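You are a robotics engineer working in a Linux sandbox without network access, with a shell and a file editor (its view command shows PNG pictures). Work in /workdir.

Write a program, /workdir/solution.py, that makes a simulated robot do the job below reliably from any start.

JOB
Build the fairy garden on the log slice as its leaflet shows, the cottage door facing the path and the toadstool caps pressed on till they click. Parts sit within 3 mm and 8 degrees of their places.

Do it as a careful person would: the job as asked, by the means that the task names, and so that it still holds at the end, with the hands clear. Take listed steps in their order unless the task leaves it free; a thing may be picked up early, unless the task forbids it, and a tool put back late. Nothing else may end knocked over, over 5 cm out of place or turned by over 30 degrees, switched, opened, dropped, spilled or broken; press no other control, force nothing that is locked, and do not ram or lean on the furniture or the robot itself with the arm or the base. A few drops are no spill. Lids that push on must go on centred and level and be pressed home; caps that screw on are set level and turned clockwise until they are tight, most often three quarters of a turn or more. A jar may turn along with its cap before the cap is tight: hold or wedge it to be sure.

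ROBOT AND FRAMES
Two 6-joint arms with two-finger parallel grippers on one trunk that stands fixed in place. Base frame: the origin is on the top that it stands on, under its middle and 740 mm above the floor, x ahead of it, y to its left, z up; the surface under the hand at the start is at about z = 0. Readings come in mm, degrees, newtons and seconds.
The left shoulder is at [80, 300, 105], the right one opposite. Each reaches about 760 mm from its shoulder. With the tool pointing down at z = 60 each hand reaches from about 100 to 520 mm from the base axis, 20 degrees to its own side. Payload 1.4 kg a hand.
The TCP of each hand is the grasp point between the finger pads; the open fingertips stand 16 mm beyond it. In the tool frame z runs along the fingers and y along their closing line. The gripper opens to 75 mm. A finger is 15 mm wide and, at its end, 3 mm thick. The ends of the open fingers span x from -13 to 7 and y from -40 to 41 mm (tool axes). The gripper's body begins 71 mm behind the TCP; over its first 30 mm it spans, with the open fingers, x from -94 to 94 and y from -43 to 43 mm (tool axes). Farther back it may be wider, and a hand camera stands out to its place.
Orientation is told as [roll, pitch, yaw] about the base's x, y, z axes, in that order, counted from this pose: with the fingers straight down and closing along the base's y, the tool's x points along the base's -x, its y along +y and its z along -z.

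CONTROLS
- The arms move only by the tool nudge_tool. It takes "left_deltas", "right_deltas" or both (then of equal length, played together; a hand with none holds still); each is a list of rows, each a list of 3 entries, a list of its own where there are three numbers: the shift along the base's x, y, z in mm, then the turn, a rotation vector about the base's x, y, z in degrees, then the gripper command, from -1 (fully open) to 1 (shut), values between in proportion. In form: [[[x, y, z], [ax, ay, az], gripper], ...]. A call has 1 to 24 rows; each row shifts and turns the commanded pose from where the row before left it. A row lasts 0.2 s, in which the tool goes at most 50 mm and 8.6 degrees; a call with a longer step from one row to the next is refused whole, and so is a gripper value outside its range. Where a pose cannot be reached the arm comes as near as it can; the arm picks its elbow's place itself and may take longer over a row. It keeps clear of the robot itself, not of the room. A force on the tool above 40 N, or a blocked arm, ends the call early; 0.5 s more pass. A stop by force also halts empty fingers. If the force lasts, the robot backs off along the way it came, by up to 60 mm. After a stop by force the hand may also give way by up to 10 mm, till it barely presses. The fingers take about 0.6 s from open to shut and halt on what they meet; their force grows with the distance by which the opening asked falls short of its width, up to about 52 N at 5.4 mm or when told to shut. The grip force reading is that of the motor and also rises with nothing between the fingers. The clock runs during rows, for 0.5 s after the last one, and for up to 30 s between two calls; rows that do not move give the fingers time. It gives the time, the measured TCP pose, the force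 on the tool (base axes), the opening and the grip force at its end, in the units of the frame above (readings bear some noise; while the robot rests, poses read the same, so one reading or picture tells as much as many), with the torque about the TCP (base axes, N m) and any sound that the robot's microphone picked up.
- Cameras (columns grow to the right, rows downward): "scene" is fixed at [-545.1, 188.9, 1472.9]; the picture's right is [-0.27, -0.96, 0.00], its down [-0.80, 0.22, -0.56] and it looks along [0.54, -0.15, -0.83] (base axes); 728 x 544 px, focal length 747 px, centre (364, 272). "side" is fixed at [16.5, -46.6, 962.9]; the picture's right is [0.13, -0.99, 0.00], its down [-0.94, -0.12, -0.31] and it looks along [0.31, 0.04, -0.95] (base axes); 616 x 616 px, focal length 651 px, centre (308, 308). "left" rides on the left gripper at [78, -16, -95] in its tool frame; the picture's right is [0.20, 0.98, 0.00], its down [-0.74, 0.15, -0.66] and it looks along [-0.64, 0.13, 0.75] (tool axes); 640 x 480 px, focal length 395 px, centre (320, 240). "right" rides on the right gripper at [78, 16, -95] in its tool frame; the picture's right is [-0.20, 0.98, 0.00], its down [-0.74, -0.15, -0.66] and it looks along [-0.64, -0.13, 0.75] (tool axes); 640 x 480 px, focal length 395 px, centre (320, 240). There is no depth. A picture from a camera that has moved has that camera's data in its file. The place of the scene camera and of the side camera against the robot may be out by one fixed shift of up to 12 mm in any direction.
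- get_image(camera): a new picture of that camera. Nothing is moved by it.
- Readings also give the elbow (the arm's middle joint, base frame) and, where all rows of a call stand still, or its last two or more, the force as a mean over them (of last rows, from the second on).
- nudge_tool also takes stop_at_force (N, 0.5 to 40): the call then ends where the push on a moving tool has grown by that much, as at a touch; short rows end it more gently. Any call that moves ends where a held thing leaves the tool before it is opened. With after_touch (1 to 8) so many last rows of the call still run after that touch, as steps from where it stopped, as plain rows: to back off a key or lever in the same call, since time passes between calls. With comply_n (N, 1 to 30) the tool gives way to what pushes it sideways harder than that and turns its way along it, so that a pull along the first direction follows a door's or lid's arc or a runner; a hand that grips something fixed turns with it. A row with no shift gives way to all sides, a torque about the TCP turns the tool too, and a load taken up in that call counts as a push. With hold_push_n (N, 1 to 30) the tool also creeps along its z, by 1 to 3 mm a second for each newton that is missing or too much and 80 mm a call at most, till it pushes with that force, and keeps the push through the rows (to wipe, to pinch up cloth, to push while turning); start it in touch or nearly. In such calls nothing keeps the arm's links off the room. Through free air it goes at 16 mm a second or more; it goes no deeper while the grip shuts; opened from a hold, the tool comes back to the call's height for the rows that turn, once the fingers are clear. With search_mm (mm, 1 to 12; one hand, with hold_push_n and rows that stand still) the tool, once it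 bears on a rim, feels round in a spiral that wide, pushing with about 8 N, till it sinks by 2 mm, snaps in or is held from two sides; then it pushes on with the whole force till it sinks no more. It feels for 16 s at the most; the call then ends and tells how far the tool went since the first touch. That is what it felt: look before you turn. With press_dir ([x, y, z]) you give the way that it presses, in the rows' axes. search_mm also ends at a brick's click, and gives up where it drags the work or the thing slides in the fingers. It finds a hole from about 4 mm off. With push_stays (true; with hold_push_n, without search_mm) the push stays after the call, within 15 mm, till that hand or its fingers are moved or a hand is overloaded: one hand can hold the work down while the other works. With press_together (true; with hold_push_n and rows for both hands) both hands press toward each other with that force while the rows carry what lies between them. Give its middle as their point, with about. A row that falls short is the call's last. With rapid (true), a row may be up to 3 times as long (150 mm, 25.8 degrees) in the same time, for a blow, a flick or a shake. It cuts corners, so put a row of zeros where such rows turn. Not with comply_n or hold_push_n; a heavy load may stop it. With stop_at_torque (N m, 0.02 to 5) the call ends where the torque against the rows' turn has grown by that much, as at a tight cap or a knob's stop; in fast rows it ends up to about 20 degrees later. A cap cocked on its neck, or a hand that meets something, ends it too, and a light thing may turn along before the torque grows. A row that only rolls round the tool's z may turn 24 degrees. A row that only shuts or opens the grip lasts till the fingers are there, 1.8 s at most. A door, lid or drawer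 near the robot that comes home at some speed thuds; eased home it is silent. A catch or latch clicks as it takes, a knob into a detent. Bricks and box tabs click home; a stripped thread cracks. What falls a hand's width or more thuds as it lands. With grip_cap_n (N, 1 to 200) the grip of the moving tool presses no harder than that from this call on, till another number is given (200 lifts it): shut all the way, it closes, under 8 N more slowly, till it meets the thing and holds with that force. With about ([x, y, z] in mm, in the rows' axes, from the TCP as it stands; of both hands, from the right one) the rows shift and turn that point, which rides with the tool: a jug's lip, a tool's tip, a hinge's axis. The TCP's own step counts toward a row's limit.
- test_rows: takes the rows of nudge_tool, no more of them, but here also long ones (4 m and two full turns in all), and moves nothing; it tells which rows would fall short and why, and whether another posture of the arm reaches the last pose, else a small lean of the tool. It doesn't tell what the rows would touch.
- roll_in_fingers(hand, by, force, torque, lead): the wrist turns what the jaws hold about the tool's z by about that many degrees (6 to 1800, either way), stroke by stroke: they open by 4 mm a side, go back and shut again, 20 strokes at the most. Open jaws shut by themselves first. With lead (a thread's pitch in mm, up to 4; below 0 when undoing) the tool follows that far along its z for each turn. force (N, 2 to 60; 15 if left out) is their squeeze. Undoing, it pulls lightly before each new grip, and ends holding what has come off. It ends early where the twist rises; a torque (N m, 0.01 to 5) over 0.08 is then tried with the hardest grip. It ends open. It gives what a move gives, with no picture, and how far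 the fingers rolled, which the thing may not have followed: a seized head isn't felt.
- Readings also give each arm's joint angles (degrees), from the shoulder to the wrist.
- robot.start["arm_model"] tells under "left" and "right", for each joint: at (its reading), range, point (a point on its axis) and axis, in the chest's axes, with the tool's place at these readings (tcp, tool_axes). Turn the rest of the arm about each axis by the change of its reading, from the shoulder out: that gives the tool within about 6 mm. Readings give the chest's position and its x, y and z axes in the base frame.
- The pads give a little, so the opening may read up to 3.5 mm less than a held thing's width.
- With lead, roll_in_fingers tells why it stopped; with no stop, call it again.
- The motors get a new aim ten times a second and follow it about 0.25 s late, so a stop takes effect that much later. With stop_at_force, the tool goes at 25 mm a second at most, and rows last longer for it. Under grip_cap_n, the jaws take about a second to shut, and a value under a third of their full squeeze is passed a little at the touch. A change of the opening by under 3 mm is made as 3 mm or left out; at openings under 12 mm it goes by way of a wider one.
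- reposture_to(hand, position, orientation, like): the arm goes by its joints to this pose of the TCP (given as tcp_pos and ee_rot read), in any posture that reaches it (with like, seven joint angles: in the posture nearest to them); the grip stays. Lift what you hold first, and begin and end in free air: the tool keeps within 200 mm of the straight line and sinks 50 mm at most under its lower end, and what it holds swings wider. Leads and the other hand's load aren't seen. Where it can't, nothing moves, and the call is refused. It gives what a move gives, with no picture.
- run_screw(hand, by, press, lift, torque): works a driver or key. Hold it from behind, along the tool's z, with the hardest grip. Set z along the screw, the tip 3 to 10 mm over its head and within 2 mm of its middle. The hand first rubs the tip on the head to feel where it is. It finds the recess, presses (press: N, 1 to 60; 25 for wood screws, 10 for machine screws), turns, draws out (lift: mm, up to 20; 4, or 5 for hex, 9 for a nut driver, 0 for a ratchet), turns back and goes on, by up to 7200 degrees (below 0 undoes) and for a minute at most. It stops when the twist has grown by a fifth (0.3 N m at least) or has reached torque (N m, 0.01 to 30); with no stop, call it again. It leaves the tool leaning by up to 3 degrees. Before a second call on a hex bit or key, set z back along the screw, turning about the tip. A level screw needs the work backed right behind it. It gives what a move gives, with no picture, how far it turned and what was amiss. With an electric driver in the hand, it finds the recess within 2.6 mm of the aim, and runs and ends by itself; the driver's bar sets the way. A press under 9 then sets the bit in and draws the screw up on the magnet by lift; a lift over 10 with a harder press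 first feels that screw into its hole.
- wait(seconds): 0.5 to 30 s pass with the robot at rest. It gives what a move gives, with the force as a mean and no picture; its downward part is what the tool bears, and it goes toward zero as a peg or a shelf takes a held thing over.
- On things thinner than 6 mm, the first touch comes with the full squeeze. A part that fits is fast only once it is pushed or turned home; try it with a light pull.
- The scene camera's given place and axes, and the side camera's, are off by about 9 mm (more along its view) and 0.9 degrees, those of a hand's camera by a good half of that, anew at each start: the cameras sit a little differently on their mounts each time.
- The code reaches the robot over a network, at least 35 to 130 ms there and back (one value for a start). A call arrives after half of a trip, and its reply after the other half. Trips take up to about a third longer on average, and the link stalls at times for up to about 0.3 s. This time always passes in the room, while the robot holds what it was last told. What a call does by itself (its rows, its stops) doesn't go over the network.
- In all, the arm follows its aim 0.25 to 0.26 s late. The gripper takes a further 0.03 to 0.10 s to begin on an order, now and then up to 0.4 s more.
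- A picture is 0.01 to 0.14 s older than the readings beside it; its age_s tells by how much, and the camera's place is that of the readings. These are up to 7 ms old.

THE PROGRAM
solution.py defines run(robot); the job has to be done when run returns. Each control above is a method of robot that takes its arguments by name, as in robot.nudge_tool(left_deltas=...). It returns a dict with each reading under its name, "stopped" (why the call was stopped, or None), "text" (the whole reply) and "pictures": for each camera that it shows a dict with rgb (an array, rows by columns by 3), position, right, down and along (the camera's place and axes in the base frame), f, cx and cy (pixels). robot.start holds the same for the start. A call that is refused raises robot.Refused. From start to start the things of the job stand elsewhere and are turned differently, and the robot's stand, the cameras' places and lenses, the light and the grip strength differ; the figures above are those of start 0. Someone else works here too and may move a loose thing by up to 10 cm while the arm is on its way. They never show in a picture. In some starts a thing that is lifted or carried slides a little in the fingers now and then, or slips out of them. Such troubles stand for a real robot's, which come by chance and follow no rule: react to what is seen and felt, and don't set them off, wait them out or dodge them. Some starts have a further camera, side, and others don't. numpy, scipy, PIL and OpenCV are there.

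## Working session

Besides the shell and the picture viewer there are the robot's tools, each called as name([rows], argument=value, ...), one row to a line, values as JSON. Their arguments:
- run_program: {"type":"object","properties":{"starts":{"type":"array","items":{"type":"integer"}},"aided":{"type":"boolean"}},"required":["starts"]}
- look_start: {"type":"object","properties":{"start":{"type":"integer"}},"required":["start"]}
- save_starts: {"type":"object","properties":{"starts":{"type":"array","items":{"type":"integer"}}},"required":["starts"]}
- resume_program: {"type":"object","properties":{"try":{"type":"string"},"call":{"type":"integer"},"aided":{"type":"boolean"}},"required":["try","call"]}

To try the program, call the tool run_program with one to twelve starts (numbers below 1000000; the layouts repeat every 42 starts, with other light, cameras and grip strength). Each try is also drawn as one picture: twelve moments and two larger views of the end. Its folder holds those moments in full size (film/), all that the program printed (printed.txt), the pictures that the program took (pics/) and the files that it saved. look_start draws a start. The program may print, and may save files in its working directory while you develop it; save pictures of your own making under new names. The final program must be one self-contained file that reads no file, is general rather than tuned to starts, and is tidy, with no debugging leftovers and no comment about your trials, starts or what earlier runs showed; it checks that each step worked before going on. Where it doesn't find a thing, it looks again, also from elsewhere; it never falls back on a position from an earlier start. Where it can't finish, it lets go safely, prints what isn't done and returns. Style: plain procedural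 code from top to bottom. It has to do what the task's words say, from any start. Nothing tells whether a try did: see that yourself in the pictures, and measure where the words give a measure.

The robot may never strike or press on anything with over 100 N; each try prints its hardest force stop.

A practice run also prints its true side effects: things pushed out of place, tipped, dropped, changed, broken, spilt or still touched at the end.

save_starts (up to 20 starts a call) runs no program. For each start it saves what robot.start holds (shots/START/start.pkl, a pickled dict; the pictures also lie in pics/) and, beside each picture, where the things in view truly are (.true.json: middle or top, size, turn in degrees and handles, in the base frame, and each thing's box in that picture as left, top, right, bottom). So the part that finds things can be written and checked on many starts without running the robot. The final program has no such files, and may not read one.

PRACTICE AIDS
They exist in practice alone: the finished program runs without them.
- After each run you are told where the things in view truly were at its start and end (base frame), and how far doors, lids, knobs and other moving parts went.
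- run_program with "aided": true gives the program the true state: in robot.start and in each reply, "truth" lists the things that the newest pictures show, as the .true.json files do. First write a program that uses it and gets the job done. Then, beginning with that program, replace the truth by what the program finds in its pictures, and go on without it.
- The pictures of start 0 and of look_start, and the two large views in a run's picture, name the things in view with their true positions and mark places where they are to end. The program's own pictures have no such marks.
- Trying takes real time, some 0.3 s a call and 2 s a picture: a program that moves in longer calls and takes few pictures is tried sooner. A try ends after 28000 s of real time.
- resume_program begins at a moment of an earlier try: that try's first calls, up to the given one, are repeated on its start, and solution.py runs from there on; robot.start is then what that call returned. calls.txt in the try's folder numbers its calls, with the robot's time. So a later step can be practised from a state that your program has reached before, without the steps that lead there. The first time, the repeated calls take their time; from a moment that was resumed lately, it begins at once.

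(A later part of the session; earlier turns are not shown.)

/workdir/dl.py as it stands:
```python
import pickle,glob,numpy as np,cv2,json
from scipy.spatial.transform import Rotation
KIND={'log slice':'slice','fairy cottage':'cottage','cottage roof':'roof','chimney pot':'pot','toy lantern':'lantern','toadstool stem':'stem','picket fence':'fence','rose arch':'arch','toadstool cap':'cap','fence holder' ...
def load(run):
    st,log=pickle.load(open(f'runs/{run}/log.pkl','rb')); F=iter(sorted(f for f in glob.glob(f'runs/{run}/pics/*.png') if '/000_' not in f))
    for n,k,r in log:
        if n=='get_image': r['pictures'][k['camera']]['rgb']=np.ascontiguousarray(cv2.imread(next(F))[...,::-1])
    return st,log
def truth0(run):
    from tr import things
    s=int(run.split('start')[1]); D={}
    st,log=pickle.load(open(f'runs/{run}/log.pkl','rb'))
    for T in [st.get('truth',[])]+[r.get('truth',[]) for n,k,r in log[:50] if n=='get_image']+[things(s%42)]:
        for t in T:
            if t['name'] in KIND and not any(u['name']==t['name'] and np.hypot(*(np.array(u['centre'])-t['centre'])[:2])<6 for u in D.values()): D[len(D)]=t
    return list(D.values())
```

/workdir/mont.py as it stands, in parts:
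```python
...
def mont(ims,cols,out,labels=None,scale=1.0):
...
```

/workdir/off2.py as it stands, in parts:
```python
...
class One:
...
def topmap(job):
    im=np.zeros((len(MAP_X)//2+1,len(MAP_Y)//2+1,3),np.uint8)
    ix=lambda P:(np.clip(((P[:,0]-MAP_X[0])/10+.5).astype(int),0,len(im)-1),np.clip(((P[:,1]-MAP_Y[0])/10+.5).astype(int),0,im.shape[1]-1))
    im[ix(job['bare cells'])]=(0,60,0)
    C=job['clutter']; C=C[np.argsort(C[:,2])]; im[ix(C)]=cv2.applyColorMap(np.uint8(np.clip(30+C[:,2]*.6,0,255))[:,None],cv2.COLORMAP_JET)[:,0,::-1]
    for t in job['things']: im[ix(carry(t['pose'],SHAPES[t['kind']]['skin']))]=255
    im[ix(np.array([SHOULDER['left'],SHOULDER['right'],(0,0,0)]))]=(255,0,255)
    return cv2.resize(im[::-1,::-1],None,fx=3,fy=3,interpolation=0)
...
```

```bash
cd /workdir && cat src/p7.py src/p8.py src/dev.py
```

```text
# ---------------------------------------------------------------- handling

# How deep each kind goes into its seat, and the thing that the seat is measured from.
ENTRIES = {"cottage": (10, "slice"), "roof": (8, "cottage"), "pot": (10, "roof"), "stem": (11, "slice"),
           "cap": (8, "slice"), "lantern": (11, "slice"), "fence": (11, "slice"), "arch": (11, "slice")}
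# Where to feel for a seat, in mm along and across the line of sight.
TRIES = ((0, 0), (0, 0), (1.4, 0), (-1.4, 0), (0, 1.2), (0, -1.2))
# Degrees that the joints give to a N m.
JOINT_GIVE = np.array([0.72, 0.72, 0.72, 5.7, 5.7, 5.7])


def observe(job, view, thing):
    """The pose at which a view shows a thing at rest; the expected one if the view hardly shows it."""
    fit = sight(job, view, thing)
    say("observe", thing["kind"], fit["quality"], fit["edges"], fit["share"], fit["count"], fit.get("change"))
    if borne_out(fit):
        add_sighting(job, view, thing, fit)
        return view["camera"] @ fit["pose"]
    if fit["share"] > 0.15:
        raise Setback(f"the {thing['kind']} isn't where it was")
    return thing["pose"]


def follow_load(view, shape, pose, others, tool):
    """Finds the load's pose in a view, by its edges alone since the hand shades it. It may have slid or swung."""
    def refit(turn, slide, spread, reach, bonus):
        start = tool @ frame(turn * Y, slide * np.array([0.6, 0, 0.8])) @ inverse(tool) @ pose
        covariance = np.diag(spread * np.array([0.2, 1, 0.2, 1, 0.2, 1])) ** 2
        fit = fit_edges(view, shape, start, others, tool, covariance, start, reach)
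        return {**fit, "mark": fit["edges"] + bonus}

    fits = [refit(0, 0, 0.001, 2, 0.05), refit(0, 0, 1, 3.5, 0), refit(0, 0, 1.5, 8, -0.02)]
    if max(fit["edges"] for fit in fits) < 0.6:
        fits += [refit(turn, slide, 4, 8, -0.1) for turn, slide in grid((-14, 0, 14), (-4, 0, 4, 8))]
    say("follow", np.array([fit["edges"] for fit in fits]))
    return max(fits, key=lambda fit: fit["mark"])


def look_with_load(job):
    """A view from the hand with the load, in which the load's pose in the fingers is measured anew."""
    load = job["load"]
    hand, kind = load["hand"], load["kind"]
    view = take_view(job, hand)
    if view["opening"] < 1.5:
        job["load"] = None
        raise Setback(f"the {kind} slipped out of the fingers")
    tool = inverse(true_mount(hand, job["errors"][hand]))
    others = scene_for(job, view, {"kind": kind, "pose": tool_now(job, hand) @ load["pose"]})
    others.append((solid(finger_pieces(view["opening"], 62)), tool))
    fit = follow_load(view, SHAPES[kind], tool @ load["pose"], others, tool)
    say("load", kind, fit["edges"], fit["count"], twist(inverse(tool) @ fit["pose"] @ inverse(load["pose"])), view["opening"])
    load["pose"] = inverse(tool) @ fit["pose"]
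    return hide_robot(job, view)


def rise(job, hand):
    move_tool(job, hand, shifted(HOVER * Z) @ tool_now(job, hand))


def pick_up(job, thing, grasp):
    """Comes down round a thing, guided by the camera, grips it and lifts it."""
    hand, kind, width = grasp["hand"], thing["kind"], grasp["width"]
    hold, opening = inverse(thing["pose"]) @ grasp["tool"], min(width + FINGER_ROOM, 75)
    job["focus"] = middle_of(thing)
    set_opening(job, hand, min(opening, job["asked opening"][hand]))
    travel(job, hand, joints_for(hand, shifted(HOVER * Z) @ grasp["tool"], job["errors"][hand]))
    set_opening(job, hand, opening)
    for height in (12, 0):
        pose = observe(job, look(job, hand), thing)
        move_tool(job, hand, shifted(height * Z) @ pose @ hold)
    hold = inverse(pose) @ tool_now(job, hand)
    set_opening(job, hand, 0)
    say("gripped", kind, width, opening_now(job, hand), twist(inverse(tool_now(job, hand)) @ pose @ hold))
    if not width - 4.5 < opening_now(job, hand) < width + 3:
        set_opening(job, hand, opening)
        raise Setback(f"the fingers didn't shut on the {kind} as they should")
    forget(job, thing)
    pose = inverse(hold)
    job["load"] = {"hand": hand, "kind": kind, "width": width, "setbacks": 0,
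                   "pose": shifted(-carry(pose, [SHAPES[kind]["middle"]])[0] * Y) @ pose}
    rise(job, hand)
    look_with_load(job)


def hover_over(job, poses):
    """Carries the load to a place above the handiest of these poses, and gives that pose."""
    load = job["load"]
    hand = load["hand"]
    cost, tool = best_tool(job, hand, poses @ inverse(load["pose"]), load["width"], obstacles_for(job, hand), 0.5)
    if cost == np.inf:
        raise Setback(f"the {load['kind']} can't be put there as it is held")
    job["focus"] = (tool @ load["pose"])[:3, 3]
    travel(job, hand, joints_for(hand, shifted(HOVER * Z) @ tool, job["errors"][hand]))
    return tool @ load["pose"]


def move_load(job, pose):
    move_tool(job, job["load"]["hand"], pose @ inverse(job["load"]["pose"]))


def load_misses(job, pose):
    """How far the corners of the load's foot are from where this pose has them."""
    corners = SHAPES[job["load"]["kind"]]["corners"]
    foot = corners[corners[:, 2] < 0.5]
    return carry(tool_now(job, job["load"]["hand"]) @ job["load"]["pose"], foot) - carry(pose, foot)


def let_go(job, pose):
    """Opens the fingers, leaves the load at this pose and checks that it has stayed there."""
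    load, job["load"] = job["load"], None
    thing = add_thing(job, load["kind"], pose, 1.5)
    set_opening(job, load["hand"], min(load["width"] + FINGER_ROOM, 75))
    rise(job, load["hand"])
    observe(job, look(job, load["hand"]), thing)


def put_down(job, poses):
    """Sets the load down on the table, in the handiest of these poses."""
    pose = hover_over(job, poses)
    look_with_load(job)
    move_load(job, shifted(6 * Z) @ pose)
    move_load(job, shifted(-1.5 * Z) @ pose)
    let_go(job, pose)


def press(job, most):
    """Pushes the load straight down, ever harder, till it clicks or with this many newtons, and lets off again.

    The arm is soft, so each joint is aimed as far on as it gives way to such a push."""
    hand, clicks = job["load"]["hand"], job["clicks"]
    joints = joints_now(job, hand)
    links = link_poses(hand, joints)
    axes = (links[:, :3, :3] @ JOINT_AXES[hand][..., None])[..., 0]
    levers = (read_tool(hand, joints) @ job["load"]["pose"])[:3, 3] - links[:, :3, 3]
    give = (JOINT_GIVE + job["errors"][hand][SAG]) * (np.cross(axes, levers) @ -Z) / 1000
    steps, done = steps_through(hand, joints + np.outer(np.arange(0, 48.1, 1.5), give)), 0
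    before = tool_now(job, hand)
    while done < most / 1.5 and job["clicks"] == clicks and length(job["reply"][hand + "_contact_force"]) < 33:
        nudge(job, hand, steps[done:done + 4])
        done += 4
        say("press", 1.5 * done, job["reply"][hand + "_contact_force"], twist(tool_now(job, hand) @ inverse(before))[:3], (tool_now(job, hand) - before)[:3, 3], joints_now(job, hand) - joints, give * 1.5 * done)
    if done:
        nudge(job, hand, -steps[:done][::-1].reshape(-1, 2, 6).sum(1))
    return job["clicks"] > clicks


def insert(job, goal):
    """Lines the load up over its seat by the camera, lowers it in, presses it home and lets go of it."""
    hand, kind = job["load"]["hand"], job["load"]["kind"]
    depth, base_kind = ENTRIES[kind]
    base = things_of(job, base_kind)[0]
    seat = inverse(base["pose"]) @ hover_over(job, turns_of(kind, goal))
    for along, across in TRIES:
        for number in range(6):
            view = look_with_load(job)
            goal = observe(job, view, base) @ seat
            way = unit((goal - view["camera"])[:3, 3] * (1, 1, 0))
            goal = shifted(along * way + across * np.cross(Z, way)) @ goal
            misses = load_misses(job, shifted((depth + 4) * Z) @ goal)
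            say("line up", misses.mean(0), length(misses * (1, 1, 0.3)).max())
            if length(misses * (1, 1, 0.3)).max() < 0.6 + 0.15 * number:
                break
            move_load(job, shifted((depth + 4) * Z) @ goal)
        move_load(job, goal)
        say("lowered", load_misses(job, goal).mean(0), job["reply"][hand + "_contact_force"])
        press(job, 6)
        say("pressed", load_misses(job, goal).mean(0), job["reply"][hand + "_contact_force"])
        if load_misses(job, goal)[:, 2].mean() < depth / 2:
            clicked = kind == "cap" and press(job, 48)
            goal = observe(job, look_with_load(job), base) @ seat
            misses = load_misses(job, goal)
            say("seated", kind, misses.mean(0), misses.mean(0) @ way, misses[:, 2].max(), clicked)
            if clicked or kind != "cap" and misses[:, 2].max() < 3:
                return let_go(job, base["pose"] @ seat)
        move_tool(job, hand, shifted((depth + 6) * Z) @ tool_now(job, hand))
    raise Setback(f"the {kind} didn't go into its seat")


# ---------------------------------------------------------------- looking round

# Postures, high above everything, from which a hand's camera sees its side of the table.
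SURVEY = np.array([(-10, -40, 90, 85, 75, 80), (-45, -35, 90, 85, 90, 90), (-50, -25, 95, 85, 35, 110),
                   (-110, -30, 95, 85, 50, 110), (-60, -40, 95, 85, 80, 105), (20, -35, 85, 85, 85, 95),
                   (30, -40, 90, 85, 100, 110), (45, -35, 90, 85, 75, 95), (60, -35, 95, 85, 65, 105),
                   (85, -40, 90, 85, 90, 95), (-20, -35, 90, 85, 105, -95)])


def raise_arm(job, hand):
    """Takes an arm from its starting place straight up and then to its parking place."""
    joints = joints_now(job, hand)
    x, y = read_tool(hand, joints)[:2, 3]
    raised = frame(-SIDE[hand] * joints[0] * Z, (x, y, 315)) @ turned(Y, -38) @ DOWN
    glide(job, hand, np.append(solve_joints(hand, raised)[:5], joints[5]))
    glide(job, hand, PARK)


def survey(job, scatter):
    """Takes views of the whole table, from postures that are scattered by so many degrees."""
    views = []
    for hand in HANDS:
        for number, joints in enumerate(SURVEY):
            joints = joints + job["random"].uniform(-scatter, scatter, 6) * (1, 0, 0, 0, 1, 0.5)
            (glide if number else travel)(job, hand, joints)
            views.append(take_view(job, hand))
    return views


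def find_the_rest(job):
    """Searches the views for what is lacking, and looks closely where its colour shows."""
    search(job, COUNTS)
    for kind in COUNTS:
        for spot in likely_spots(job, kind, 3) if lacking(job, kind) else []:
            if lacking(job, kind) and min(length(spot - shoulder) for shoulder in SHOULDER.values()) < 750:
                look_at(job, HANDS, spot, 260)
                search(job, [kind])


def find_everything(job, first):
    """Surveys the table and maps all that is on it. The first time, the cameras' mounts are measured too."""
    job["views"] = []
    views = survey(job, 0 if first else 10)
    if first:
        for hand in HANDS:
            find_mount(job, hand)
        adjust(job)
    for view in views:
        hide_robot(job, view)
    search(job, COUNTS)
    if lacking(job, "slice"):
        raise Setback("the log slice wasn't found")
    map_clutter(job)
    find_the_rest(job)
    map_clutter(job)
    say("found", [(t["kind"], middle_of(t).round().tolist()) for t in job["things"]], [k for k in COUNTS if lacking(job, k)])


def take_stock(job, point):
    """Looks afresh round a point, forgets the things that are no longer there and searches for them nearby."""
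    job["views"] = []
    for _ in range(3):
        look_at(job, HANDS, point, 280)
    for thing in list(job["things"]):
        fits = [sight(job, view, thing) for view in best_views(job, thing["kind"], thing["pose"], 3)]
        fits = [fit for fit in fits if fit["share"] > 0.3]
        if fits: say("stock", thing["kind"], mean_quality(fits), [(round(float(f["quality"]), 2), round(float(f["share"]), 2)) for f in fits])
        if fits and not any(borne_out(fit) and length(fit["change"][3:]) < 7 for fit in fits):
            reach = SHAPES[thing["kind"]]["radius"] if thing["kind"] in TOPS else 1
            job["things"] = [other for other in job["things"] if length(middle_of(other) - middle_of(thing)) > reach]
    find_the_rest(job)


def check_door(job, cottage):
    """Makes sure which wall of the cottage has the door, by looking from further sides till it shows."""
    blue, cream = COLOUR_NAMES.index("blue"), COLOUR_NAMES.index("cream")
    for looks in range(3):
        poses = cottage["pose"] @ turned(Z, np.arange(0, 360, 90))
        doors, scores = carry(poses, grid((-4, 0, 4), [-23], (16, 22, 28))), np.array([0.2, 0, 0.1, 0])
        for view in best_views(job, "cottage", cottage["pose"], 8):
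            facing = (unit(doors[:, 4] - view["camera"][:3, 3]) * poses[:, :3, 1]).sum(1)
            likeness = LIKENESS[bins_of(view, doors)].mean(1)
            scores += np.clip(2 * facing - 0.3, 0, 1) * (likeness[:, blue] - likeness[:, cream])
        best = scores.argmax()
        say("door", scores)
        if scores[best] > 0.8 or scores[(best + 2) % 4] < -1.5 and best % 2 == 0 or looks == 2:
            break
        look_at(job, HANDS, middle_of(cottage), 200, Z - poses[best, :3, 1] * (-1) ** looks)
    if best:
        forget(job, cottage)
        confirm(job, "cottage", poses[best])


# ---------------------------------------------------------------- the job

def sits_in(job, thing, seat):
    offsets = twist(inverse(turns_of(thing["kind"], place_on(things_of(job, "slice")[0], *seat))) @ thing["pose"])
    return ((length(offsets[:, :3]) < 10) & (length(offsets[:, 3:]) < 5)).any()


def open_steps(job):
    """The kinds and seats that are still to be done, in the leaflet's order."""
    return [(kind, seat) for kind, seats in SEATS.items() for seat in seats
            if lacking(job, "slice") or not any(sits_in(job, thing, seat) for thing in things_of(job, kind))]


def loose_things(job, kind):
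    return [thing for thing in things_of(job, kind) if not any(sits_in(job, thing, seat) for seat in SEATS[kind])]


def put_aside(job):
    """Sets the load down on a free spot of the table, if need be just as it is held."""
    load = job["load"]
    kind, pose = load["kind"], tool_now(job, load["hand"]) @ load["pose"]
    spots = list(free_spots(job, {"kind": kind, "pose": pose}, pose, 3))
    try:
        put_down(job, np.array([rest for spot in spots for rest in rest_poses(kind, spot, 15)]))
    except Setback:
        if job["load"]:
            held = shifted(-pose[:3, 3] * (1, 1, 0) - carry(pose, SHAPES[kind]["corners"])[:, 2].min() * Z) @ pose
            put_down(job, (shifted(np.array(spots))[:, None] @ turned(Z, np.arange(0, 360, 30)) @ held).reshape(-1, 4, 4))


def do_step(job, kind, seat):
    """Takes a loose part of this kind to the seat, or to a stop on its way there."""
    say("======", kind, seat)
    if job["load"] and (job["load"]["kind"] != kind or job["load"]["setbacks"] > 2):
        return put_aside(job)
    if not job["load"] and kind == "cottage" and not lacking(job, kind):
        check_door(job, things_of(job, kind)[0])
    if lacking(job, "slice") or not (job["load"] or loose_things(job, kind)):
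        find_everything(job, not job["landmarks"])
        if lacking(job, kind):
            raise Setback(f"a {kind} wasn't found")
        return
    job["views"], goal = [], place_on(things_of(job, "slice")[0], *seat)
    if not job["load"]:
        things = loose_things(job, kind)
        thing = min(things, key=lambda thing: len(things) > 1 and plan_grasp(job, thing, thing["pose"], goal)["cost"])
        grasp = plan_move(job, thing, goal)
        say("plan", middle_of(thing), grasp["hand"], grasp["cost"], grasp["width"], np.degrees(np.arcsin(-grasp["tool"][2, 0])), grasp["goal"] is goal)
        pick_up(job, thing, grasp)
        if grasp["goal"] is not goal:
            return put_down(job, turns_of(kind, grasp["goal"]))
    insert(job, goal)


def back_off(job):
    """After a setback: lifts the hand that was at work, and marks its posture as one to avoid."""
    if job["load"]:
        job["load"]["setbacks"] += 1
    for hand in HANDS:
        job["shunned"][hand].append(joints_now(job, hand))
        if tool_now(job, hand)[2, 3] < 170:
            rise(job, hand)


def run(robot):
    job = {"robot": robot, "reply": robot.start, "random": np.random.default_rng(0), "clicks": 0,
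           "errors": {hand: USUAL_ERRORS.copy() for hand in HANDS},
           "usual errors": {hand: USUAL_ERRORS.copy() for hand in HANDS},
           "asked opening": {hand: 75 for hand in HANDS}, "shunned": {hand: [] for hand in HANDS},
           "views": [], "sightings": [], "landmarks": [], "things": [], "clutter": np.zeros((0, 3)),
           "load": None, "focus": None}
    JOB[:] = [job]
    for hand in HANDS:
        raise_arm(job, hand)
    setbacks, shaken, checked = 0, False, False
    while setbacks < MOST_SETBACKS and (open_steps(job) or not checked):
        try:
            if shaken:
                shaken = False
                back_off(job)
                if job["focus"] is not None:
                    take_stock(job, job["focus"])
            elif open_steps(job):
                checked = False
                do_step(job, *open_steps(job)[0])
            else:
                take_stock(job, middle_of(things_of(job, "slice")[0]))
                checked = True
        except Setback as setback:
            say("SETBACK", setback)
            print("Setback:", setback)
            setbacks, shaken = setbacks + 1, True
    try:
        if job["load"]:
            put_aside(job)
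        travel(job, "left", PARK)
    except Setback as setback:
        print("Setback:", setback)
    print("Not done: " + ", ".join(kind for kind, _ in open_steps(job)) if open_steps(job) else "The garden is built.")


MOST_SETBACKS = 6


# ---- development wrapper
import pickle, time, traceback
class Logged:
    def __init__(self, robot):
        self.robot, self.log, self.Refused = robot, [], robot.Refused
        self.start = {k: v for k, v in robot.start.items() if k != "truth"}
    def __getattr__(self, name):
        def call(**kw):
            try:
                r = getattr(self.robot, name)(**kw)
            except self.Refused as e:
                self.log.append((name, kw, str(e))); raise
            self.log.append((name, kw, {**r, "pictures": {c: {k: v for k, v in p.items() if k != "rgb"} for c, p in r.get("pictures", {}).items()}}))
            NOW[:] = [r.get("time_s", NOW[0]), len(self.log)]
            return {k: v for k, v in r.items() if k != "truth"}
        return call
NOW = [0, 0]
def say(*a):
    with open("say.txt", "a") as f:
        print("%d %.0fs" % (NOW[1], NOW[0]), *[np.round(x, 2).tolist() if isinstance(x, (np.ndarray, float, np.floating)) else x for x in a], file=f)
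plain_run = run
def run(robot):
    logged = Logged(robot)
    try:
        plain_run(logged)
    except Exception:
        say(traceback.format_exc()); print(traceback.format_exc()[-600:])
    say("cpu", time.process_time())
    pickle.dump(({**robot.start, "pictures": {}}, logged.log), open("log.pkl", "wb"))
JOB = []
import sys, zlib
FITS, plain_measure, plain_take, plain_run2 = [], measure, take_view, run
def take_view(job, hand):
    view = plain_take(job, hand); view["call"] = NOW[1]
    return view
plain_follow = follow_load
def follow_load(view, shape, pose, others, tool):
    kind = next(k for k in SHAPES if SHAPES[k] is shape)
    return record(plain_follow(view, shape, pose, others, tool), view, kind, pose, others, tool, None)
def measure(view, kind, pose, others, pivot, covariance):
    return record(plain_measure(view, kind, pose, others, pivot, covariance), view, kind, pose, others, pivot, covariance)
def record(fit, view, kind, pose, others, pivot, covariance):
    names = [sys._getframe(n).f_code.co_name for n in (2, 3, 4)]
    kinds = [(next((k for k in SHAPES if SHAPES[k] is s), view["opening"]), p) for s, p in others]
    FITS.append(dict(i=NOW[1], call=view["call"], hand=view["hand"], focal=view["focal"], camera=view["camera"], opening=view["opening"], joints=view["joints"],
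                     mask=zlib.compress(np.packbits(view["bins"] == HIDDEN).tobytes(), 1), kind=kind, pose=pose, others=kinds, pivot=pivot, cov=covariance, fit=fit, caller=names))
    return fit
def run(robot):
    plain_run2(robot)
    pickle.dump(FITS, open("fits.pkl", "wb"))
    job = {k: v for k, v in JOB[0].items() if k not in ("robot", "views", "reply")}
    pickle.dump(job, open("job.pkl", "wb"))
```

```bash
cd /workdir && cp -r src src_ctx5 && cat off2.py mock.py st.py rp.py redo.py fv.py; nproc; free -g; ls runs | tail -20
```

```text
import time,sys,os,copy
os.environ['OPENBLAS_NUM_THREADS']='1'
for f in('p1','p1b','p2','p3','p4','p5','p6','p7','p8'):
    if os.path.exists(f'src/{f}.py'): exec(compile(open(f'src/{f}.py').read(),f'src/{f}.py','exec'))
cv2.setNumThreads(1)
np.set_printoptions(suppress=True,linewidth=200,precision=2)
from dl import *; from mont import mont
VERB=True
def say(*a):
    if VERB: print(*[np.round(x, 2).tolist() if isinstance(x, (np.ndarray, float, np.floating)) else x for x in a])
class One:
    def get_image(s,camera): return s.r
    def wait(s,seconds): return s.job['reply']
    def test_rows(s,**k): return {'text':'every row is in reach'}
def survey_job(run):
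    st,log=load(run); R=One(); job=R.job=dict(robot=R,reply=st,errors={h:USUAL_ERRORS.copy() for h in HANDS},views=[],landmarks=[],things=[],sightings=[],load=None,shunned=[],asked={h:75 for h in HANDS},random=np.random.default_rng(0)); job['usual errors']={h:USUAL_ERRORS.copy() for h in HANDS}
    for n,k,r in log:
        if n=='get_image':
            R.r=r; take_view(job,k['camera'])
            if len(job['views'])==22: break
        elif 'left_tcp_pos' in r: job['reply']=r
    for h in HANDS: find_mount(job,h)
    adjust(job)
    for v in job['views']: hide_robot(job,v)
    return job
def compare(job,run):
    T=truth0(run); A=[];Bq=[];out=[]; used=set()
    for t in job['things']:
        c=[(length(np.array(u['centre'][:2])-middle_of(t)[:2]),i) for i,u in enumerate(T) if KIND[u['name']]==t['kind']]
        if c and min(c)[0]<30: used.add(min(c)[1]); A.append((t,T[min(c)[1]]))
        else: out.append('FALSE %s %s'%(t['kind'],middle_of(t).round()))
    out+=['MISS %s %s'%(u['name'],u['centre']) for i,u in enumerate(T) if i not in used]
    if len(A)>2:
        a=np.array([middle_of(t)[:2] for t,u in A])@[1,1j]; b=np.array([u['centre'][:2] for t,u in A])@[1,1j]; r=((b-b.mean())*np.conj(a-a.mean())).sum(); r/=abs(r); e=abs((a-a.mean())*r-(b-b.mean()))
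        for (t,u),x in zip(A,e):
            tilt=angle_between(t['pose'][:3,2],Z); per=KINDS[t['kind']][1]; dy=(twist(t['pose'])[2]+np.degrees(np.angle(r))-u['yaw']+per/2)%per-per/2
            if abs(tilt-u['tilt'])>10 or (per>15 and abs(dy)>4) or x>4 or abs(middle_of(t)[2]-u['centre'][2])>5: out.append('OFF %s d%.1f tilt %d/%d dyaw %d z %d'%(t['kind'],x,tilt,u['tilt'],dy,middle_of(t)[2]))
        out.insert(0,'gauge %.1f %.2f err %.1f/%.1f'%(abs(a.mean()-b.mean()),np.degrees(np.angle(r)),np.median(e),e.max()))
    return out
def draw(job,v,things=None):
    im=v['smooth'].copy(); im[v['bins']==HIDDEN]//=2
    for t in things or job['things']:
        if view_worth(v,t['kind'],t['pose'])>0:
            for u in visible_edges(v,SHAPES[t['kind']],inverse(v['camera'])@t['pose'],scene_for(job,v,t))[1]: im[int(round(u[1])),int(round(u[0]))]=(0,255,255)
    return im
def topmap(job):
    im=np.zeros((len(MAP_X)//2+1,len(MAP_Y)//2+1,3),np.uint8)
    ix=lambda P:(np.clip(((P[:,0]-MAP_X[0])/10+.5).astype(int),0,len(im)-1),np.clip(((P[:,1]-MAP_Y[0])/10+.5).astype(int),0,im.shape[1]-1))
    im[ix(job['bare cells'])]=(0,60,0)
    C=job['clutter']; C=C[np.argsort(C[:,2])]; im[ix(C)]=cv2.applyColorMap(np.uint8(np.clip(30+C[:,2]*.6,0,255))[:,None],cv2.COLORMAP_JET)[:,0,::-1]
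    for t in job['things']: im[ix(carry(t['pose'],SHAPES[t['kind']]['skin']))]=255
    im[ix(np.array([SHOULDER['left'],SHOULDER['right'],(0,0,0)]))]=(255,0,255)
    return cv2.resize(im[::-1,::-1],None,fx=3,fy=3,interpolation=0)
if __name__=='__main__':
    VERB=len(sys.argv)==2
    for s in sys.argv[1:]:
        t0=time.time(); run='011_start'+s; job=survey_job(run)
        search(job,COUNTS); t1=time.time(); map_clutter(job)
        print(s,'%.0fs %.1fs'%(t1-t0,time.time()-t1),len(job['sightings']),len(job['clutter']),np.percentile(length(misfits_of(job)),[50,90]).round(1),compare(job,run),flush=True)
        job['robot']=None; pickle.dump(job,open(f'v/job{s}.pkl','wb'))
from off2 import *
import off2
ORDER=('cottage','roof','pot','stem','cap','lantern','fence','arch')
f=lambda p:'%s%d:%.1f'%(p['hand'][0],np.degrees(np.arcsin(-p['tool'][2,0])),p['cost']) if p['cost']<99 else 'INF'
for s in sys.argv[1:]:
    job=pickle.load(open(f'v/job{s}.pkl','rb')); job['robot']=One(); job['robot'].Refused=ValueError; job['shunned']={h:[] for h in HANDS}
    for t in job['landmarks']: t['doubt']=(5,15,15)
    map_clutter(job)
    sl=things_of(job,'slice')[0]; out=[]; t0=time.time()
    for kind in ORDER:
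        loose=things_of(job,kind)
        for seat in SEATS[kind]:
            goal=place_on(sl,*seat)
            if not loose: continue
            t=loose.pop(0); t1=time.time(); o=''
            try:
                for i in range(3):
                    p=plan_move(job,t,goal); o+=' '+f(p)
                    if p['goal'] is goal: break
                    t['pose']=p['goal']; o+=' >%s'%middle_of(t).round()
            except Setback as e: o+=' FAIL %s'%middle_of(t).round()
            if '>' in o or 'F' in o or p['cost']>2.5: out.append(kind[:4]+o+' %.0fs'%(time.time()-t1))
            forget(job,t); job['things'].append({'kind':kind,'pose':goal})
    print(s,'%.0fs'%(time.time()-t0),' | '.join(out),flush=True)
"""Summary of the tries of a run: st.py 015"""
import sys,glob,re
for d in sorted(glob.glob(f'runs/{sys.argv[1]}_start*'),key=lambda d:int(d.split('start')[1])):
    L=open(d+'/say.txt').read().split('\n'); n=lambda w:sum(w in l for l in L)
    print(d[5:],L[-2],'| lowered',n(' lowered'),'seated',n(' seated'),'lineups',n('line up'),'relays',sum(' plan ' in l and l.endswith('False') for l in L),'veto',n(' veto'),'heard',[l.split(' ',2)[0]+l.split(':')[1] for l in L if ' heard' in l and 'snap' not in l])
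    for l in L:
        if 'SETBACK' in l or 'Error' in l: print('     ',l[:170])
"""Replays a logged try with the present (or its own) code and keeps every fit for drawing: rp.py run [own]"""
import os,sys,pickle,glob,time
os.environ['OPENBLAS_NUM_THREADS']='1'
import numpy as np,cv2
from mont import mont
cv2.setNumThreads(1); np.set_printoptions(suppress=True,linewidth=200,precision=2)
class Done(BaseException): pass
class Replay:
    class Refused(Exception): pass
    def __init__(s,run,upto):
        s.start,s.log=pickle.load(open(f'runs/{run}/log.pkl','rb')); s.i=0; s.upto=min(upto,len(s.log))
        F=sorted((f for f in glob.glob(f'runs/{run}/pics/*.png') if '/000_' not in f),key=lambda f:int(os.path.basename(f).split('_')[0]))
        s.files=dict(zip([i for i,e in enumerate(s.log) if e[0]=='get_image'],F))
    def __getattr__(s,name):
        def call(**k):
            if s.i>=s.upto: raise Done
            n,k0,r=s.log[s.i]
            if n!=name or set(k)!=set(k0): print('diverged at',s.i,n,name); raise Done
            if n=='get_image': r={**r,'pictures':{k['camera']:{**r['pictures'][k['camera']],'rgb':np.ascontiguousarray(cv2.imread(s.files[s.i])[...,::-1])}}}
            s.i+=1
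            if isinstance(r,str): raise s.Refused(r)
            return r
        return call
def replay(run,upto=10**9,own=True,keep=lambda i:False,verbose=False,hook=None):
    src=open(f'runs/{run}/solution.py' if own else 'solution.py').read().split('# ---- development wrapper')[0]
    R=Replay(run,upto); G={'JOB':[]}
    G['say']=lambda *a: verbose and print(R.i,*[np.round(x,2).tolist() if isinstance(x,(np.ndarray,float,np.floating)) else x for x in a])
    exec(compile(src,'solution','exec'),G); fits=[]; m=G['measure']
    def measure(view,kind,pose,others,pivot,cov):
        f=m(view,kind,pose,others,pivot,cov)
        if keep(R.i): fits.append(dict(i=R.i,view={**view,'bins':view['bins'].copy()},kind=kind,pose=pose,others=others,pivot=pivot,cov=cov,fit=f,caller=sys._getframe(1).f_code.co_name))
        return f
    G['measure']=measure
    if hook: hook(G,R)
    try: G['run'](R)
    except Done: pass
    G['measure']=m
    return G,R,fits
def overlay(G,fs,crop=None,zoom=1,dim=True):
    v=fs[0]['view']; im=v['smooth'].copy()
    if dim: im[fs[-1]['view']['bins']==G['HIDDEN']]=(im[fs[-1]['view']['bins']==G['HIDDEN']]*0.75)
    P=[G['visible_edges'](f['view'],G['SHAPES'][f['kind']],f['fit']['pose'],f['others'])[1] for f in fs]
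    x0=y0=0
    if crop:
        c=G['project'](v,G['carry'](fs[0]['fit']['pose'],[G['SHAPES'][fs[0]['kind']]['middle']]))[0]
        x0,y0=int(np.clip(c[0]-crop/2,0,640-crop)),int(np.clip(c[1]-crop/2,0,480-crop)); im=im[y0:y0+crop,x0:x0+crop]
    im=cv2.resize(im,None,fx=zoom,fy=zoom,interpolation=cv2.INTER_CUBIC)
    for p,col in zip(P,[(0,255,255),(255,0,255),(255,255,0),(0,255,0)]*9):
        for u in ((p-(x0,y0)+.5)*zoom).astype(int):
            if 0<=u[0]<im.shape[1] and 0<=u[1]<im.shape[0]: im[u[1]:u[1]+1+(zoom>1),u[0]:u[0]+1+(zoom>1)]=col
    return im
def sheet(G,fits,idx,cols=3,**k):
    ims=[]
    for i in idx:
        fs=[f for f in fits if f['i']==i]; best={}
        for f in fs:
            key=(f['kind'],f['caller'][:4] if f['caller']!='<listcomp>' else 'look')
            if key not in best or f['fit']['quality']>best[key]['fit']['quality']: best[key]=f
        ims.append(overlay(G,list(best.values()),**k))
    mont(ims,cols,'v/a.png',list(idx),1)
if __name__=='__main__':
    idx=[int(x) for x in sys.argv[2].split(',')]
    G,R,fits=replay(sys.argv[1],max(idx),keep=lambda i:i in idx)
    crop=int(sys.argv[3]) if len(sys.argv)>3 else None
    sheet(G,fits,idx,cols=min(len(idx),2 if len(idx)==4 else 3),crop=crop,zoom=max(1,520//crop) if crop else 1)
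"""Replays a try with its own code under the present dev wrapper, to write fits.pkl."""
from rp import *
run=sys.argv[1]; R=Replay(run,10**9)
src=open(f'runs/{run}/solution.py').read().split('# ---- development wrapper')[0]+open('src/dev.py').read()
os.makedirs('/tmp/r'+run,exist_ok=True); R.files={k:os.path.abspath(v) for k,v in R.files.items()}; os.chdir('/tmp/r'+run)
G={}; exec(compile(src,'solution','exec'),G); G['run'](R); os.system(f'cp fits.pkl job.pkl /workdir/runs/{run}/')
"""Recorded fits: fv.py run i,j,k [crop]"""
from off2 import *
import zlib,functools
@functools.lru_cache(64)
def files(run):
    log=pickle.load(open(f'runs/{run}/log.pkl','rb'))[1]
    F=sorted((f for f in glob.glob(f'runs/{run}/pics/*.png') if '/000_' not in f),key=lambda f:int(os.path.basename(f).split('_')[0]))
    return dict(zip([i+1 for i,e in enumerate(log) if e[0]=='get_image'],F))
@functools.lru_cache(8)
def rawview(run,call,focal): return view_of(np.ascontiguousarray(cv2.imread(files(run)[call])[...,::-1]),focal)
def fits_of(run): return [{**f,'run':run} for f in pickle.load(open(f'runs/{run}/fits.pkl','rb'))]
def viewof(f):
    v=rawview(f['run'],f['call'],f['focal']); m=np.unpackbits(np.frombuffer(zlib.decompress(f['mask']),np.uint8)).reshape(480,640)
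    return {**v,'bins':np.where(m,HIDDEN,v['bins']).astype(np.uint16),'camera':f['camera']}
def others(f): return [(SHAPES[k] if k in SHAPES else solid(finger_pieces(k,62)),p) for k,p in f['others']]
def again(f): return measure(viewof(f),f['kind'],f['pose'],others(f),f['pivot'],f['cov'])
def overlay(fs,crop=None,zoom=1):
    v=viewof(fs[-1]); im=v['smooth'].copy(); im[v['bins']==HIDDEN]=im[v['bins']==HIDDEN]*0.85
    P=[visible_edges(viewof(f),SHAPES[f['kind']],f['fit']['pose'],others(f))[1] for f in fs]; x0=y0=0
    if crop:
        c=project(v,carry(fs[0]['fit']['pose'],[SHAPES[fs[0]['kind']]['middle']]))[0]
        x0,y0=int(np.clip(c[0]-crop/2,0,640-crop)),int(np.clip(c[1]-crop/2,0,480-crop)); im=im[y0:y0+crop,x0:x0+crop]
    im=cv2.resize(im,None,fx=zoom,fy=zoom,interpolation=cv2.INTER_CUBIC)
    for p,col in zip(P,[(0,255,255),(255,0,255),(255,255,0),(0,255,0)]*9):
        for u in ((p-(x0,y0)+.5)*zoom).astype(int):
            if 0<=u[0]<im.shape[1] and 0<=u[1]<im.shape[0]: im[u[1]:u[1]+1+(zoom>1),u[0]:u[0]+1+(zoom>1)]=col
    return im
def group(F,i):
    best={}
    for f in F:
        if f['call']==i:
            key=(f['kind'],'sight' in f['caller'] and tuple((f['pose'][:3,3]/20).round()))
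            if key not in best or f['fit'].get('quality',1)>best[key]['fit'].get('quality',1): best[key]=f
    return list(best.values())
if __name__=='__main__':
    F=fits_of(sys.argv[1]); idx=[int(x) for x in sys.argv[2].split(',')]; crop=int(sys.argv[3]) if len(sys.argv)>3 else None
    mont([overlay(group(F,i),crop,max(1,480//crop) if crop else 1) for i in idx],min(len(idx),2 if len(idx)==4 else 3),'v/a.png',idx,1 if crop or len(idx)<5 else .8)
2
               total        used        free      shared  buff/cache   available
Mem:               3           0           3           0           0           3
Swap:              0           0           0
011_start34
011_start4
012_start3
012_start4
013_start3
013_start45
014_start5
014_start6
015_start0
015_start1
015_start10
015_start11
015_start12
015_start2
015_start3
015_start4
015_start6
015_start7
015_start8
015_start9
```

```bash
cd /workdir && python st.py 015 | cut -c1-200; cat > dbg.py <<'E'
from off2 import *
def jobof(run):
    job=pickle.load(open(f'runs/{run}/job.pkl','rb')); job['robot']=One(); job['robot'].Refused=ValueError; job['views']=[]
    log=pickle.load(open(f'runs/{run}/log.pkl','rb'))[1]
    job['reply']=[r for n,k,r in log if isinstance(r,dict) and 'left_tcp_pos' in r][-1]
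    return job
if __name__=='__main__':
    mont([topmap(jobof(r)) for r in sys.argv[1:]],2,'v/a.png',sys.argv[1:],1)
E
python dbg.py 015_start4 015_start12 015_start2 015_start11
```

```text
015_start0 129 207s cpu 33.17 | lowered 1 seated 1 lineups 4 relays 0 veto 0 heard []
      127 201s SETBACK the roof isn't where it was
      127 201s SETBACK a pose is out of the right arm's reach
      127 201s SETBACK a pose is out of the right arm's reach
      127 201s SETBACK a pose is out of the right arm's reach
      127 201s SETBACK a pose is out of the right arm's reach
      127 201s SETBACK a pose is out of the right arm's reach
015_start1 473 474s cpu 49.4 | lowered 1 seated 1 lineups 4 relays 0 veto 0 heard []
      142 158s SETBACK the right arm found no free way
      209 203s SETBACK the right arm found no free way
      289 311s SETBACK a move of the right hand ended early: out of reach
      359 368s SETBACK a move of the right hand ended early: out of reach
      398 421s SETBACK a move of the right hand ended early: out of reach
      435 458s SETBACK a move of the right hand ended early: out of reach
015_start2 487 620s cpu 57.14 | lowered 6 seated 5 lineups 24 relays 0 veto 0 heard []
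      357 412s SETBACK the slice isn't where it was
      376 443s SETBACK the slice isn't where it was
      397 481s SETBACK the slice isn't where it was
      457 567s SETBACK the slice isn't where it was
      473 599s SETBACK the stem can't be put there as it is held
      487 620s SETBACK the stem can't be put there as it is held
015_start3 128 240s cpu 40.94 | lowered 0 seated 0 lineups 0 relays 0 veto 0 heard []
      104 191s SETBACK a move of the right hand ended early: out of reach
      125 224s SETBACK no camera can be brought near the place to look at
      125 224s SETBACK a pose is out of the left arm's reach
      125 224s SETBACK a pose is out of the left arm's reach
      125 224s SETBACK a pose is out of the left arm's reach
      125 224s SETBACK a pose is out of the left arm's reach
015_start4 365 564s cpu 76.7 | lowered 5 seated 5 lineups 21 relays 1 veto 0 heard []
      328 462s SETBACK no grasp was found for the stem
      346 507s SETBACK no grasp was found for the stem
      362 546s SETBACK no grasp was found for the stem
      362 546s SETBACK a pose is out of the left arm's reach
      362 546s SETBACK a pose is out of the left arm's reach
      362 546s SETBACK a pose is out of the left arm's reach
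015_start6 747 863s cpu 75.27 | lowered 13 seated 13 lineups 56 relays 0 veto 0 heard []
      469 546s SETBACK the slice isn't where it was
015_start7 434 572s cpu 51.96 | lowered 11 seated 5 lineups 43 relays 0 veto 0 heard []
      281 378s SETBACK the pot didn't go into its seat
      434 572s SETBACK the slice isn't where it was
      434 572s SETBACK a pose is out of the left arm's reach
      434 572s SETBACK a pose is out of the left arm's reach
      434 572s SETBACK a pose is out of the left arm's reach
      434 572s SETBACK a pose is out of the left arm's reach
015_start8 710 906s cpu 72.43 | lowered 13 seated 13 lineups 49 relays 0 veto 0 heard []
      455 594s SETBACK the slice isn't where it was
015_start9 819 1026s cpu 82.76 | lowered 20 seated 13 lineups 63 relays 0 veto 0 heard []
      269 342s SETBACK the pot didn't go into its seat
      386 490s SETBACK the slice isn't where it was
      459 583s SETBACK the slice isn't where it was
015_start10 89 164s cpu 42.28 | lowered 0 seated 0 lineups 0 relays 1 veto 0 heard []
      87 159s SETBACK the cottage isn't where it was
      87 159s SETBACK a pose is out of the right arm's reach
      87 159s SETBACK a pose is out of the right arm's reach
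      87 159s SETBACK a pose is out of the right arm's reach
      87 159s SETBACK a pose is out of the right arm's reach
      87 159s SETBACK a pose is out of the right arm's reach
015_start11 324 437s cpu 45.67 | lowered 5 seated 5 lineups 17 relays 0 veto 0 heard []
      324 437s SETBACK the slice isn't where it was
      324 437s SETBACK a pose is out of the left arm's reach
      324 437s SETBACK a pose is out of the left arm's reach
      324 437s SETBACK a pose is out of the left arm's reach
      324 437s SETBACK a pose is out of the left arm's reach
      324 437s SETBACK a pose is out of the left arm's reach
015_start12 425 616s cpu 84.23 | lowered 5 seated 5 lineups 20 relays 0 veto 0 heard []
      332 407s SETBACK no grasp was found for the stem
      353 453s SETBACK no grasp was found for the stem
      371 493s SETBACK no grasp was found for the stem
      387 527s SETBACK no grasp was found for the stem
      406 566s SETBACK no grasp was found for the stem
      423 604s SETBACK no grasp was found for the stem
```

View /workdir/v/a.png

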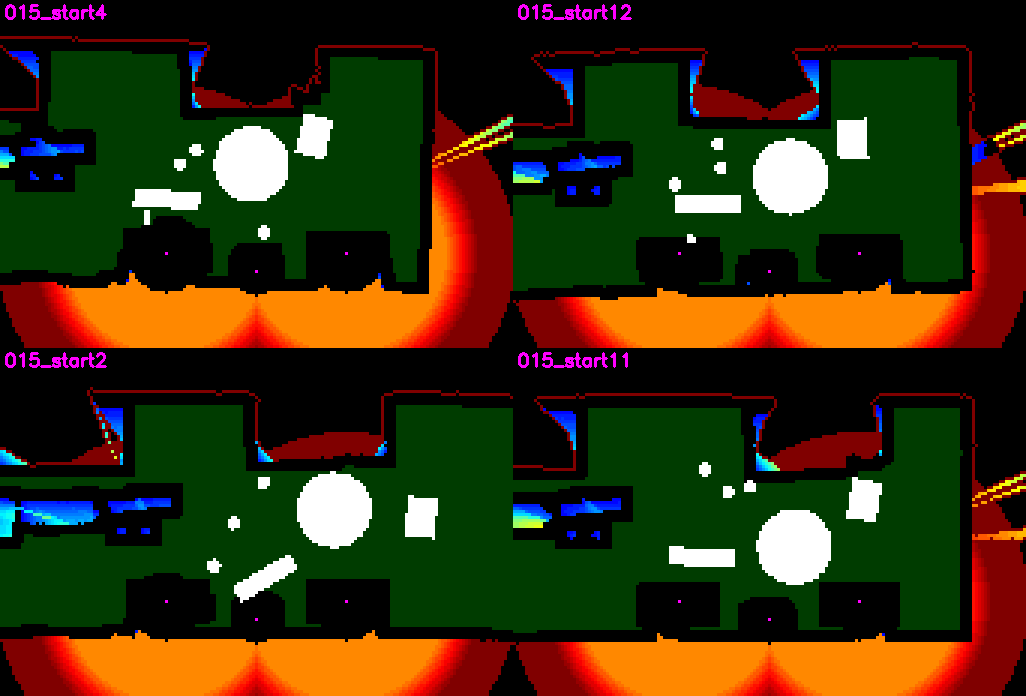

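```bash
cd /workdir && cat dl.py | head -40; ls shots | wc -l; python - <<'E'
from dl import *
import json,glob,numpy as np
for s in range(42):
    fs=glob.glob(f'shots/{s}/pics/*.true.json')
    T={}
    for f in fs:
        j=json.load(open(f))
        for t in (j if isinstance(j,list) else j['things']): T[t['name']+str(np.round(np.array(t.get('centre',t.get('middle')))[:2]/20))]=t
    o=[]
    for t in T.values():
        c=np.array(t.get('centre',t.get('middle')))
        d=min(np.hypot(c[0]-60,abs(c[1])-300),1e9); m=np.hypot(c[0],c[1])
        if d<135 or m<150 or d>560: o.append('%s(%d,%d) d%d m%d'%(t['name'][:10],c[0],c[1],d,m))
    print(s,o)
E
```

```text
import pickle,glob,numpy as np,cv2,json
from scipy.spatial.transform import Rotation
KIND={'log slice':'slice','fairy cottage':'cottage','cottage roof':'roof','chimney pot':'pot','toy lantern':'lantern','toadstool stem':'stem','picket fence':'fence','rose arch':'arch','toadstool cap':'cap','fence holder':'fence holder','peg holder':'peg holder'}
def load(run):
    st,log=pickle.load(open(f'runs/{run}/log.pkl','rb')); F=iter(sorted(f for f in glob.glob(f'runs/{run}/pics/*.png') if '/000_' not in f))
    for n,k,r in log:
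        if n=='get_image': r['pictures'][k['camera']]['rgb']=np.ascontiguousarray(cv2.imread(next(F))[...,::-1])
    return st,log
def truth0(run):
    from tr import things
    s=int(run.split('start')[1]); D={}
    st,log=pickle.load(open(f'runs/{run}/log.pkl','rb'))
    for T in [st.get('truth',[])]+[r.get('truth',[]) for n,k,r in log[:50] if n=='get_image']+[things(s%42)]:
        for t in T:
            if t['name'] in KIND and not any(u['name']==t['name'] and np.hypot(*(np.array(u['centre'])-t['centre'])[:2])<6 for u in D.values()): D[len(D)]=t
    return list(D.values())
60
0 ['toy lanter(37,93) d208 m100', 'toadstool (-10,-94) d217 m94']
1 ['fairy cott(-7,-138) d175 m138']
2 ['chimney po(178,-246) d129 m303', 'toy lanter(95,45) d257 m105']
3 ['fairy cott(132,-374) d103 m396', 'toy lanter(118,55) d251 m130']
4 ['fairy cott(41,-123) d178 m129', 'toadstool (166,374) d129 m409', 'toadstool (123,-19) d287 m124']
5 []
6 ['peg holder(188,316) d128 m367']
7 ['fairy cott(188,-284) d128 m340', 'toadstool (149,16) d297 m149']
8 ['fairy cott(113,2) d302 m113', 'toadstool (137,335) d84 m361']
9 ['toadstool (41,122) d179 m128']
10 ['fairy cott(631,-256) d572 m680']
11 ['fairy cott(187,-324) d129 m374']
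12 ['toadstool (124,263) d73 m290']
13 ['chimney po(132,252) d86 m284', 'toadstool (159,-224) d124 m274']
14 ['cottage ro(46,141) d159 m148', 'picket fen(97,-40) d262 m104', 'picket fen(131,-68) d242 m147', 'fence hold(131,-68) d242 m147']
15 ['fairy cott(157,-273) d100 m314', 'toy lanter(169,238) d125 m291']
16 ['fairy cott(85,90) d211 m123', 'toadstool (161,288) d101 m329']
17 ['cottage ro(112,32) d272 m116', 'chimney po(688,456) d647 m825', 'toadstool (663,234) d606 m703', 'toadstool (764,423) d714 m873']
18 ['fairy cott(182,-299) d122 m350', 'chimney po(158,226) d122 m275', 'toadstool (144,338) d92 m367', 'toadstool (110,-82) d223 m137', 'toadstool (143,-219) d115 m261']
19 ['toadstool (126,233) d94 m264']
20 []
21 ['fairy cott(173,289) d113 m336', 'cottage ro(83,122) d179 m147', 'toadstool (164,381) d131 m414', 'fairy gard(635,213) d581 m669']
22 []
23 ['toadstool (112,-1) d303 m112', 'toadstool (119,190) d124 m224']
24 ['toadstool (733,268) d673 m780', 'toadstool (713,372) d656 m804']
25 ['toadstool (77,85) d215 m114']
26 ['toadstool (125,12) d295 m125']
27 ['toadstool (155,256) d104 m299']
28 ['chimney po(115,14) d291 m115', 'toadstool (164,320) d105 m359']
29 []
30 ['fairy cott(189,298) d129 m352', 'toadstool (598,549) d592 m811', 'toadstool (638,320) d578 m713']
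31 ['toadstool (150,-203) d132 m252', 'toadstool (154,-375) d120 m405']
32 ['toadstool (89,63) d238 m109']
33 ['toadstool (128,190) d129 m229']
34 ['peg holder(182,280) d123 m333']
35 ['chimney po(127,188) d130 m226', 'toadstool (65,109) d191 m126', 'toadstool (15,417) d125 m417']
36 ['toadstool (170,265) d115 m314']
37 ['fairy cott(153,-350) d105 m381', 'toadstool (128,30) d278 m131']
38 ['toadstool (123,205) d113 m239']
39 ['cottage ro(161,-211) d134 m265', 'toadstool (144,212) d121 m256']
40 ['toadstool (92,57) d245 m108']
41 ['toy lanter(37,93) d208 m100', 'toadstool (117,-61) d245 m131', 'toadstool (-65,-55) d275 m85', 'toadstool (140,268) d86 m302', 'fairy gard(613,30) d615 m613']
```

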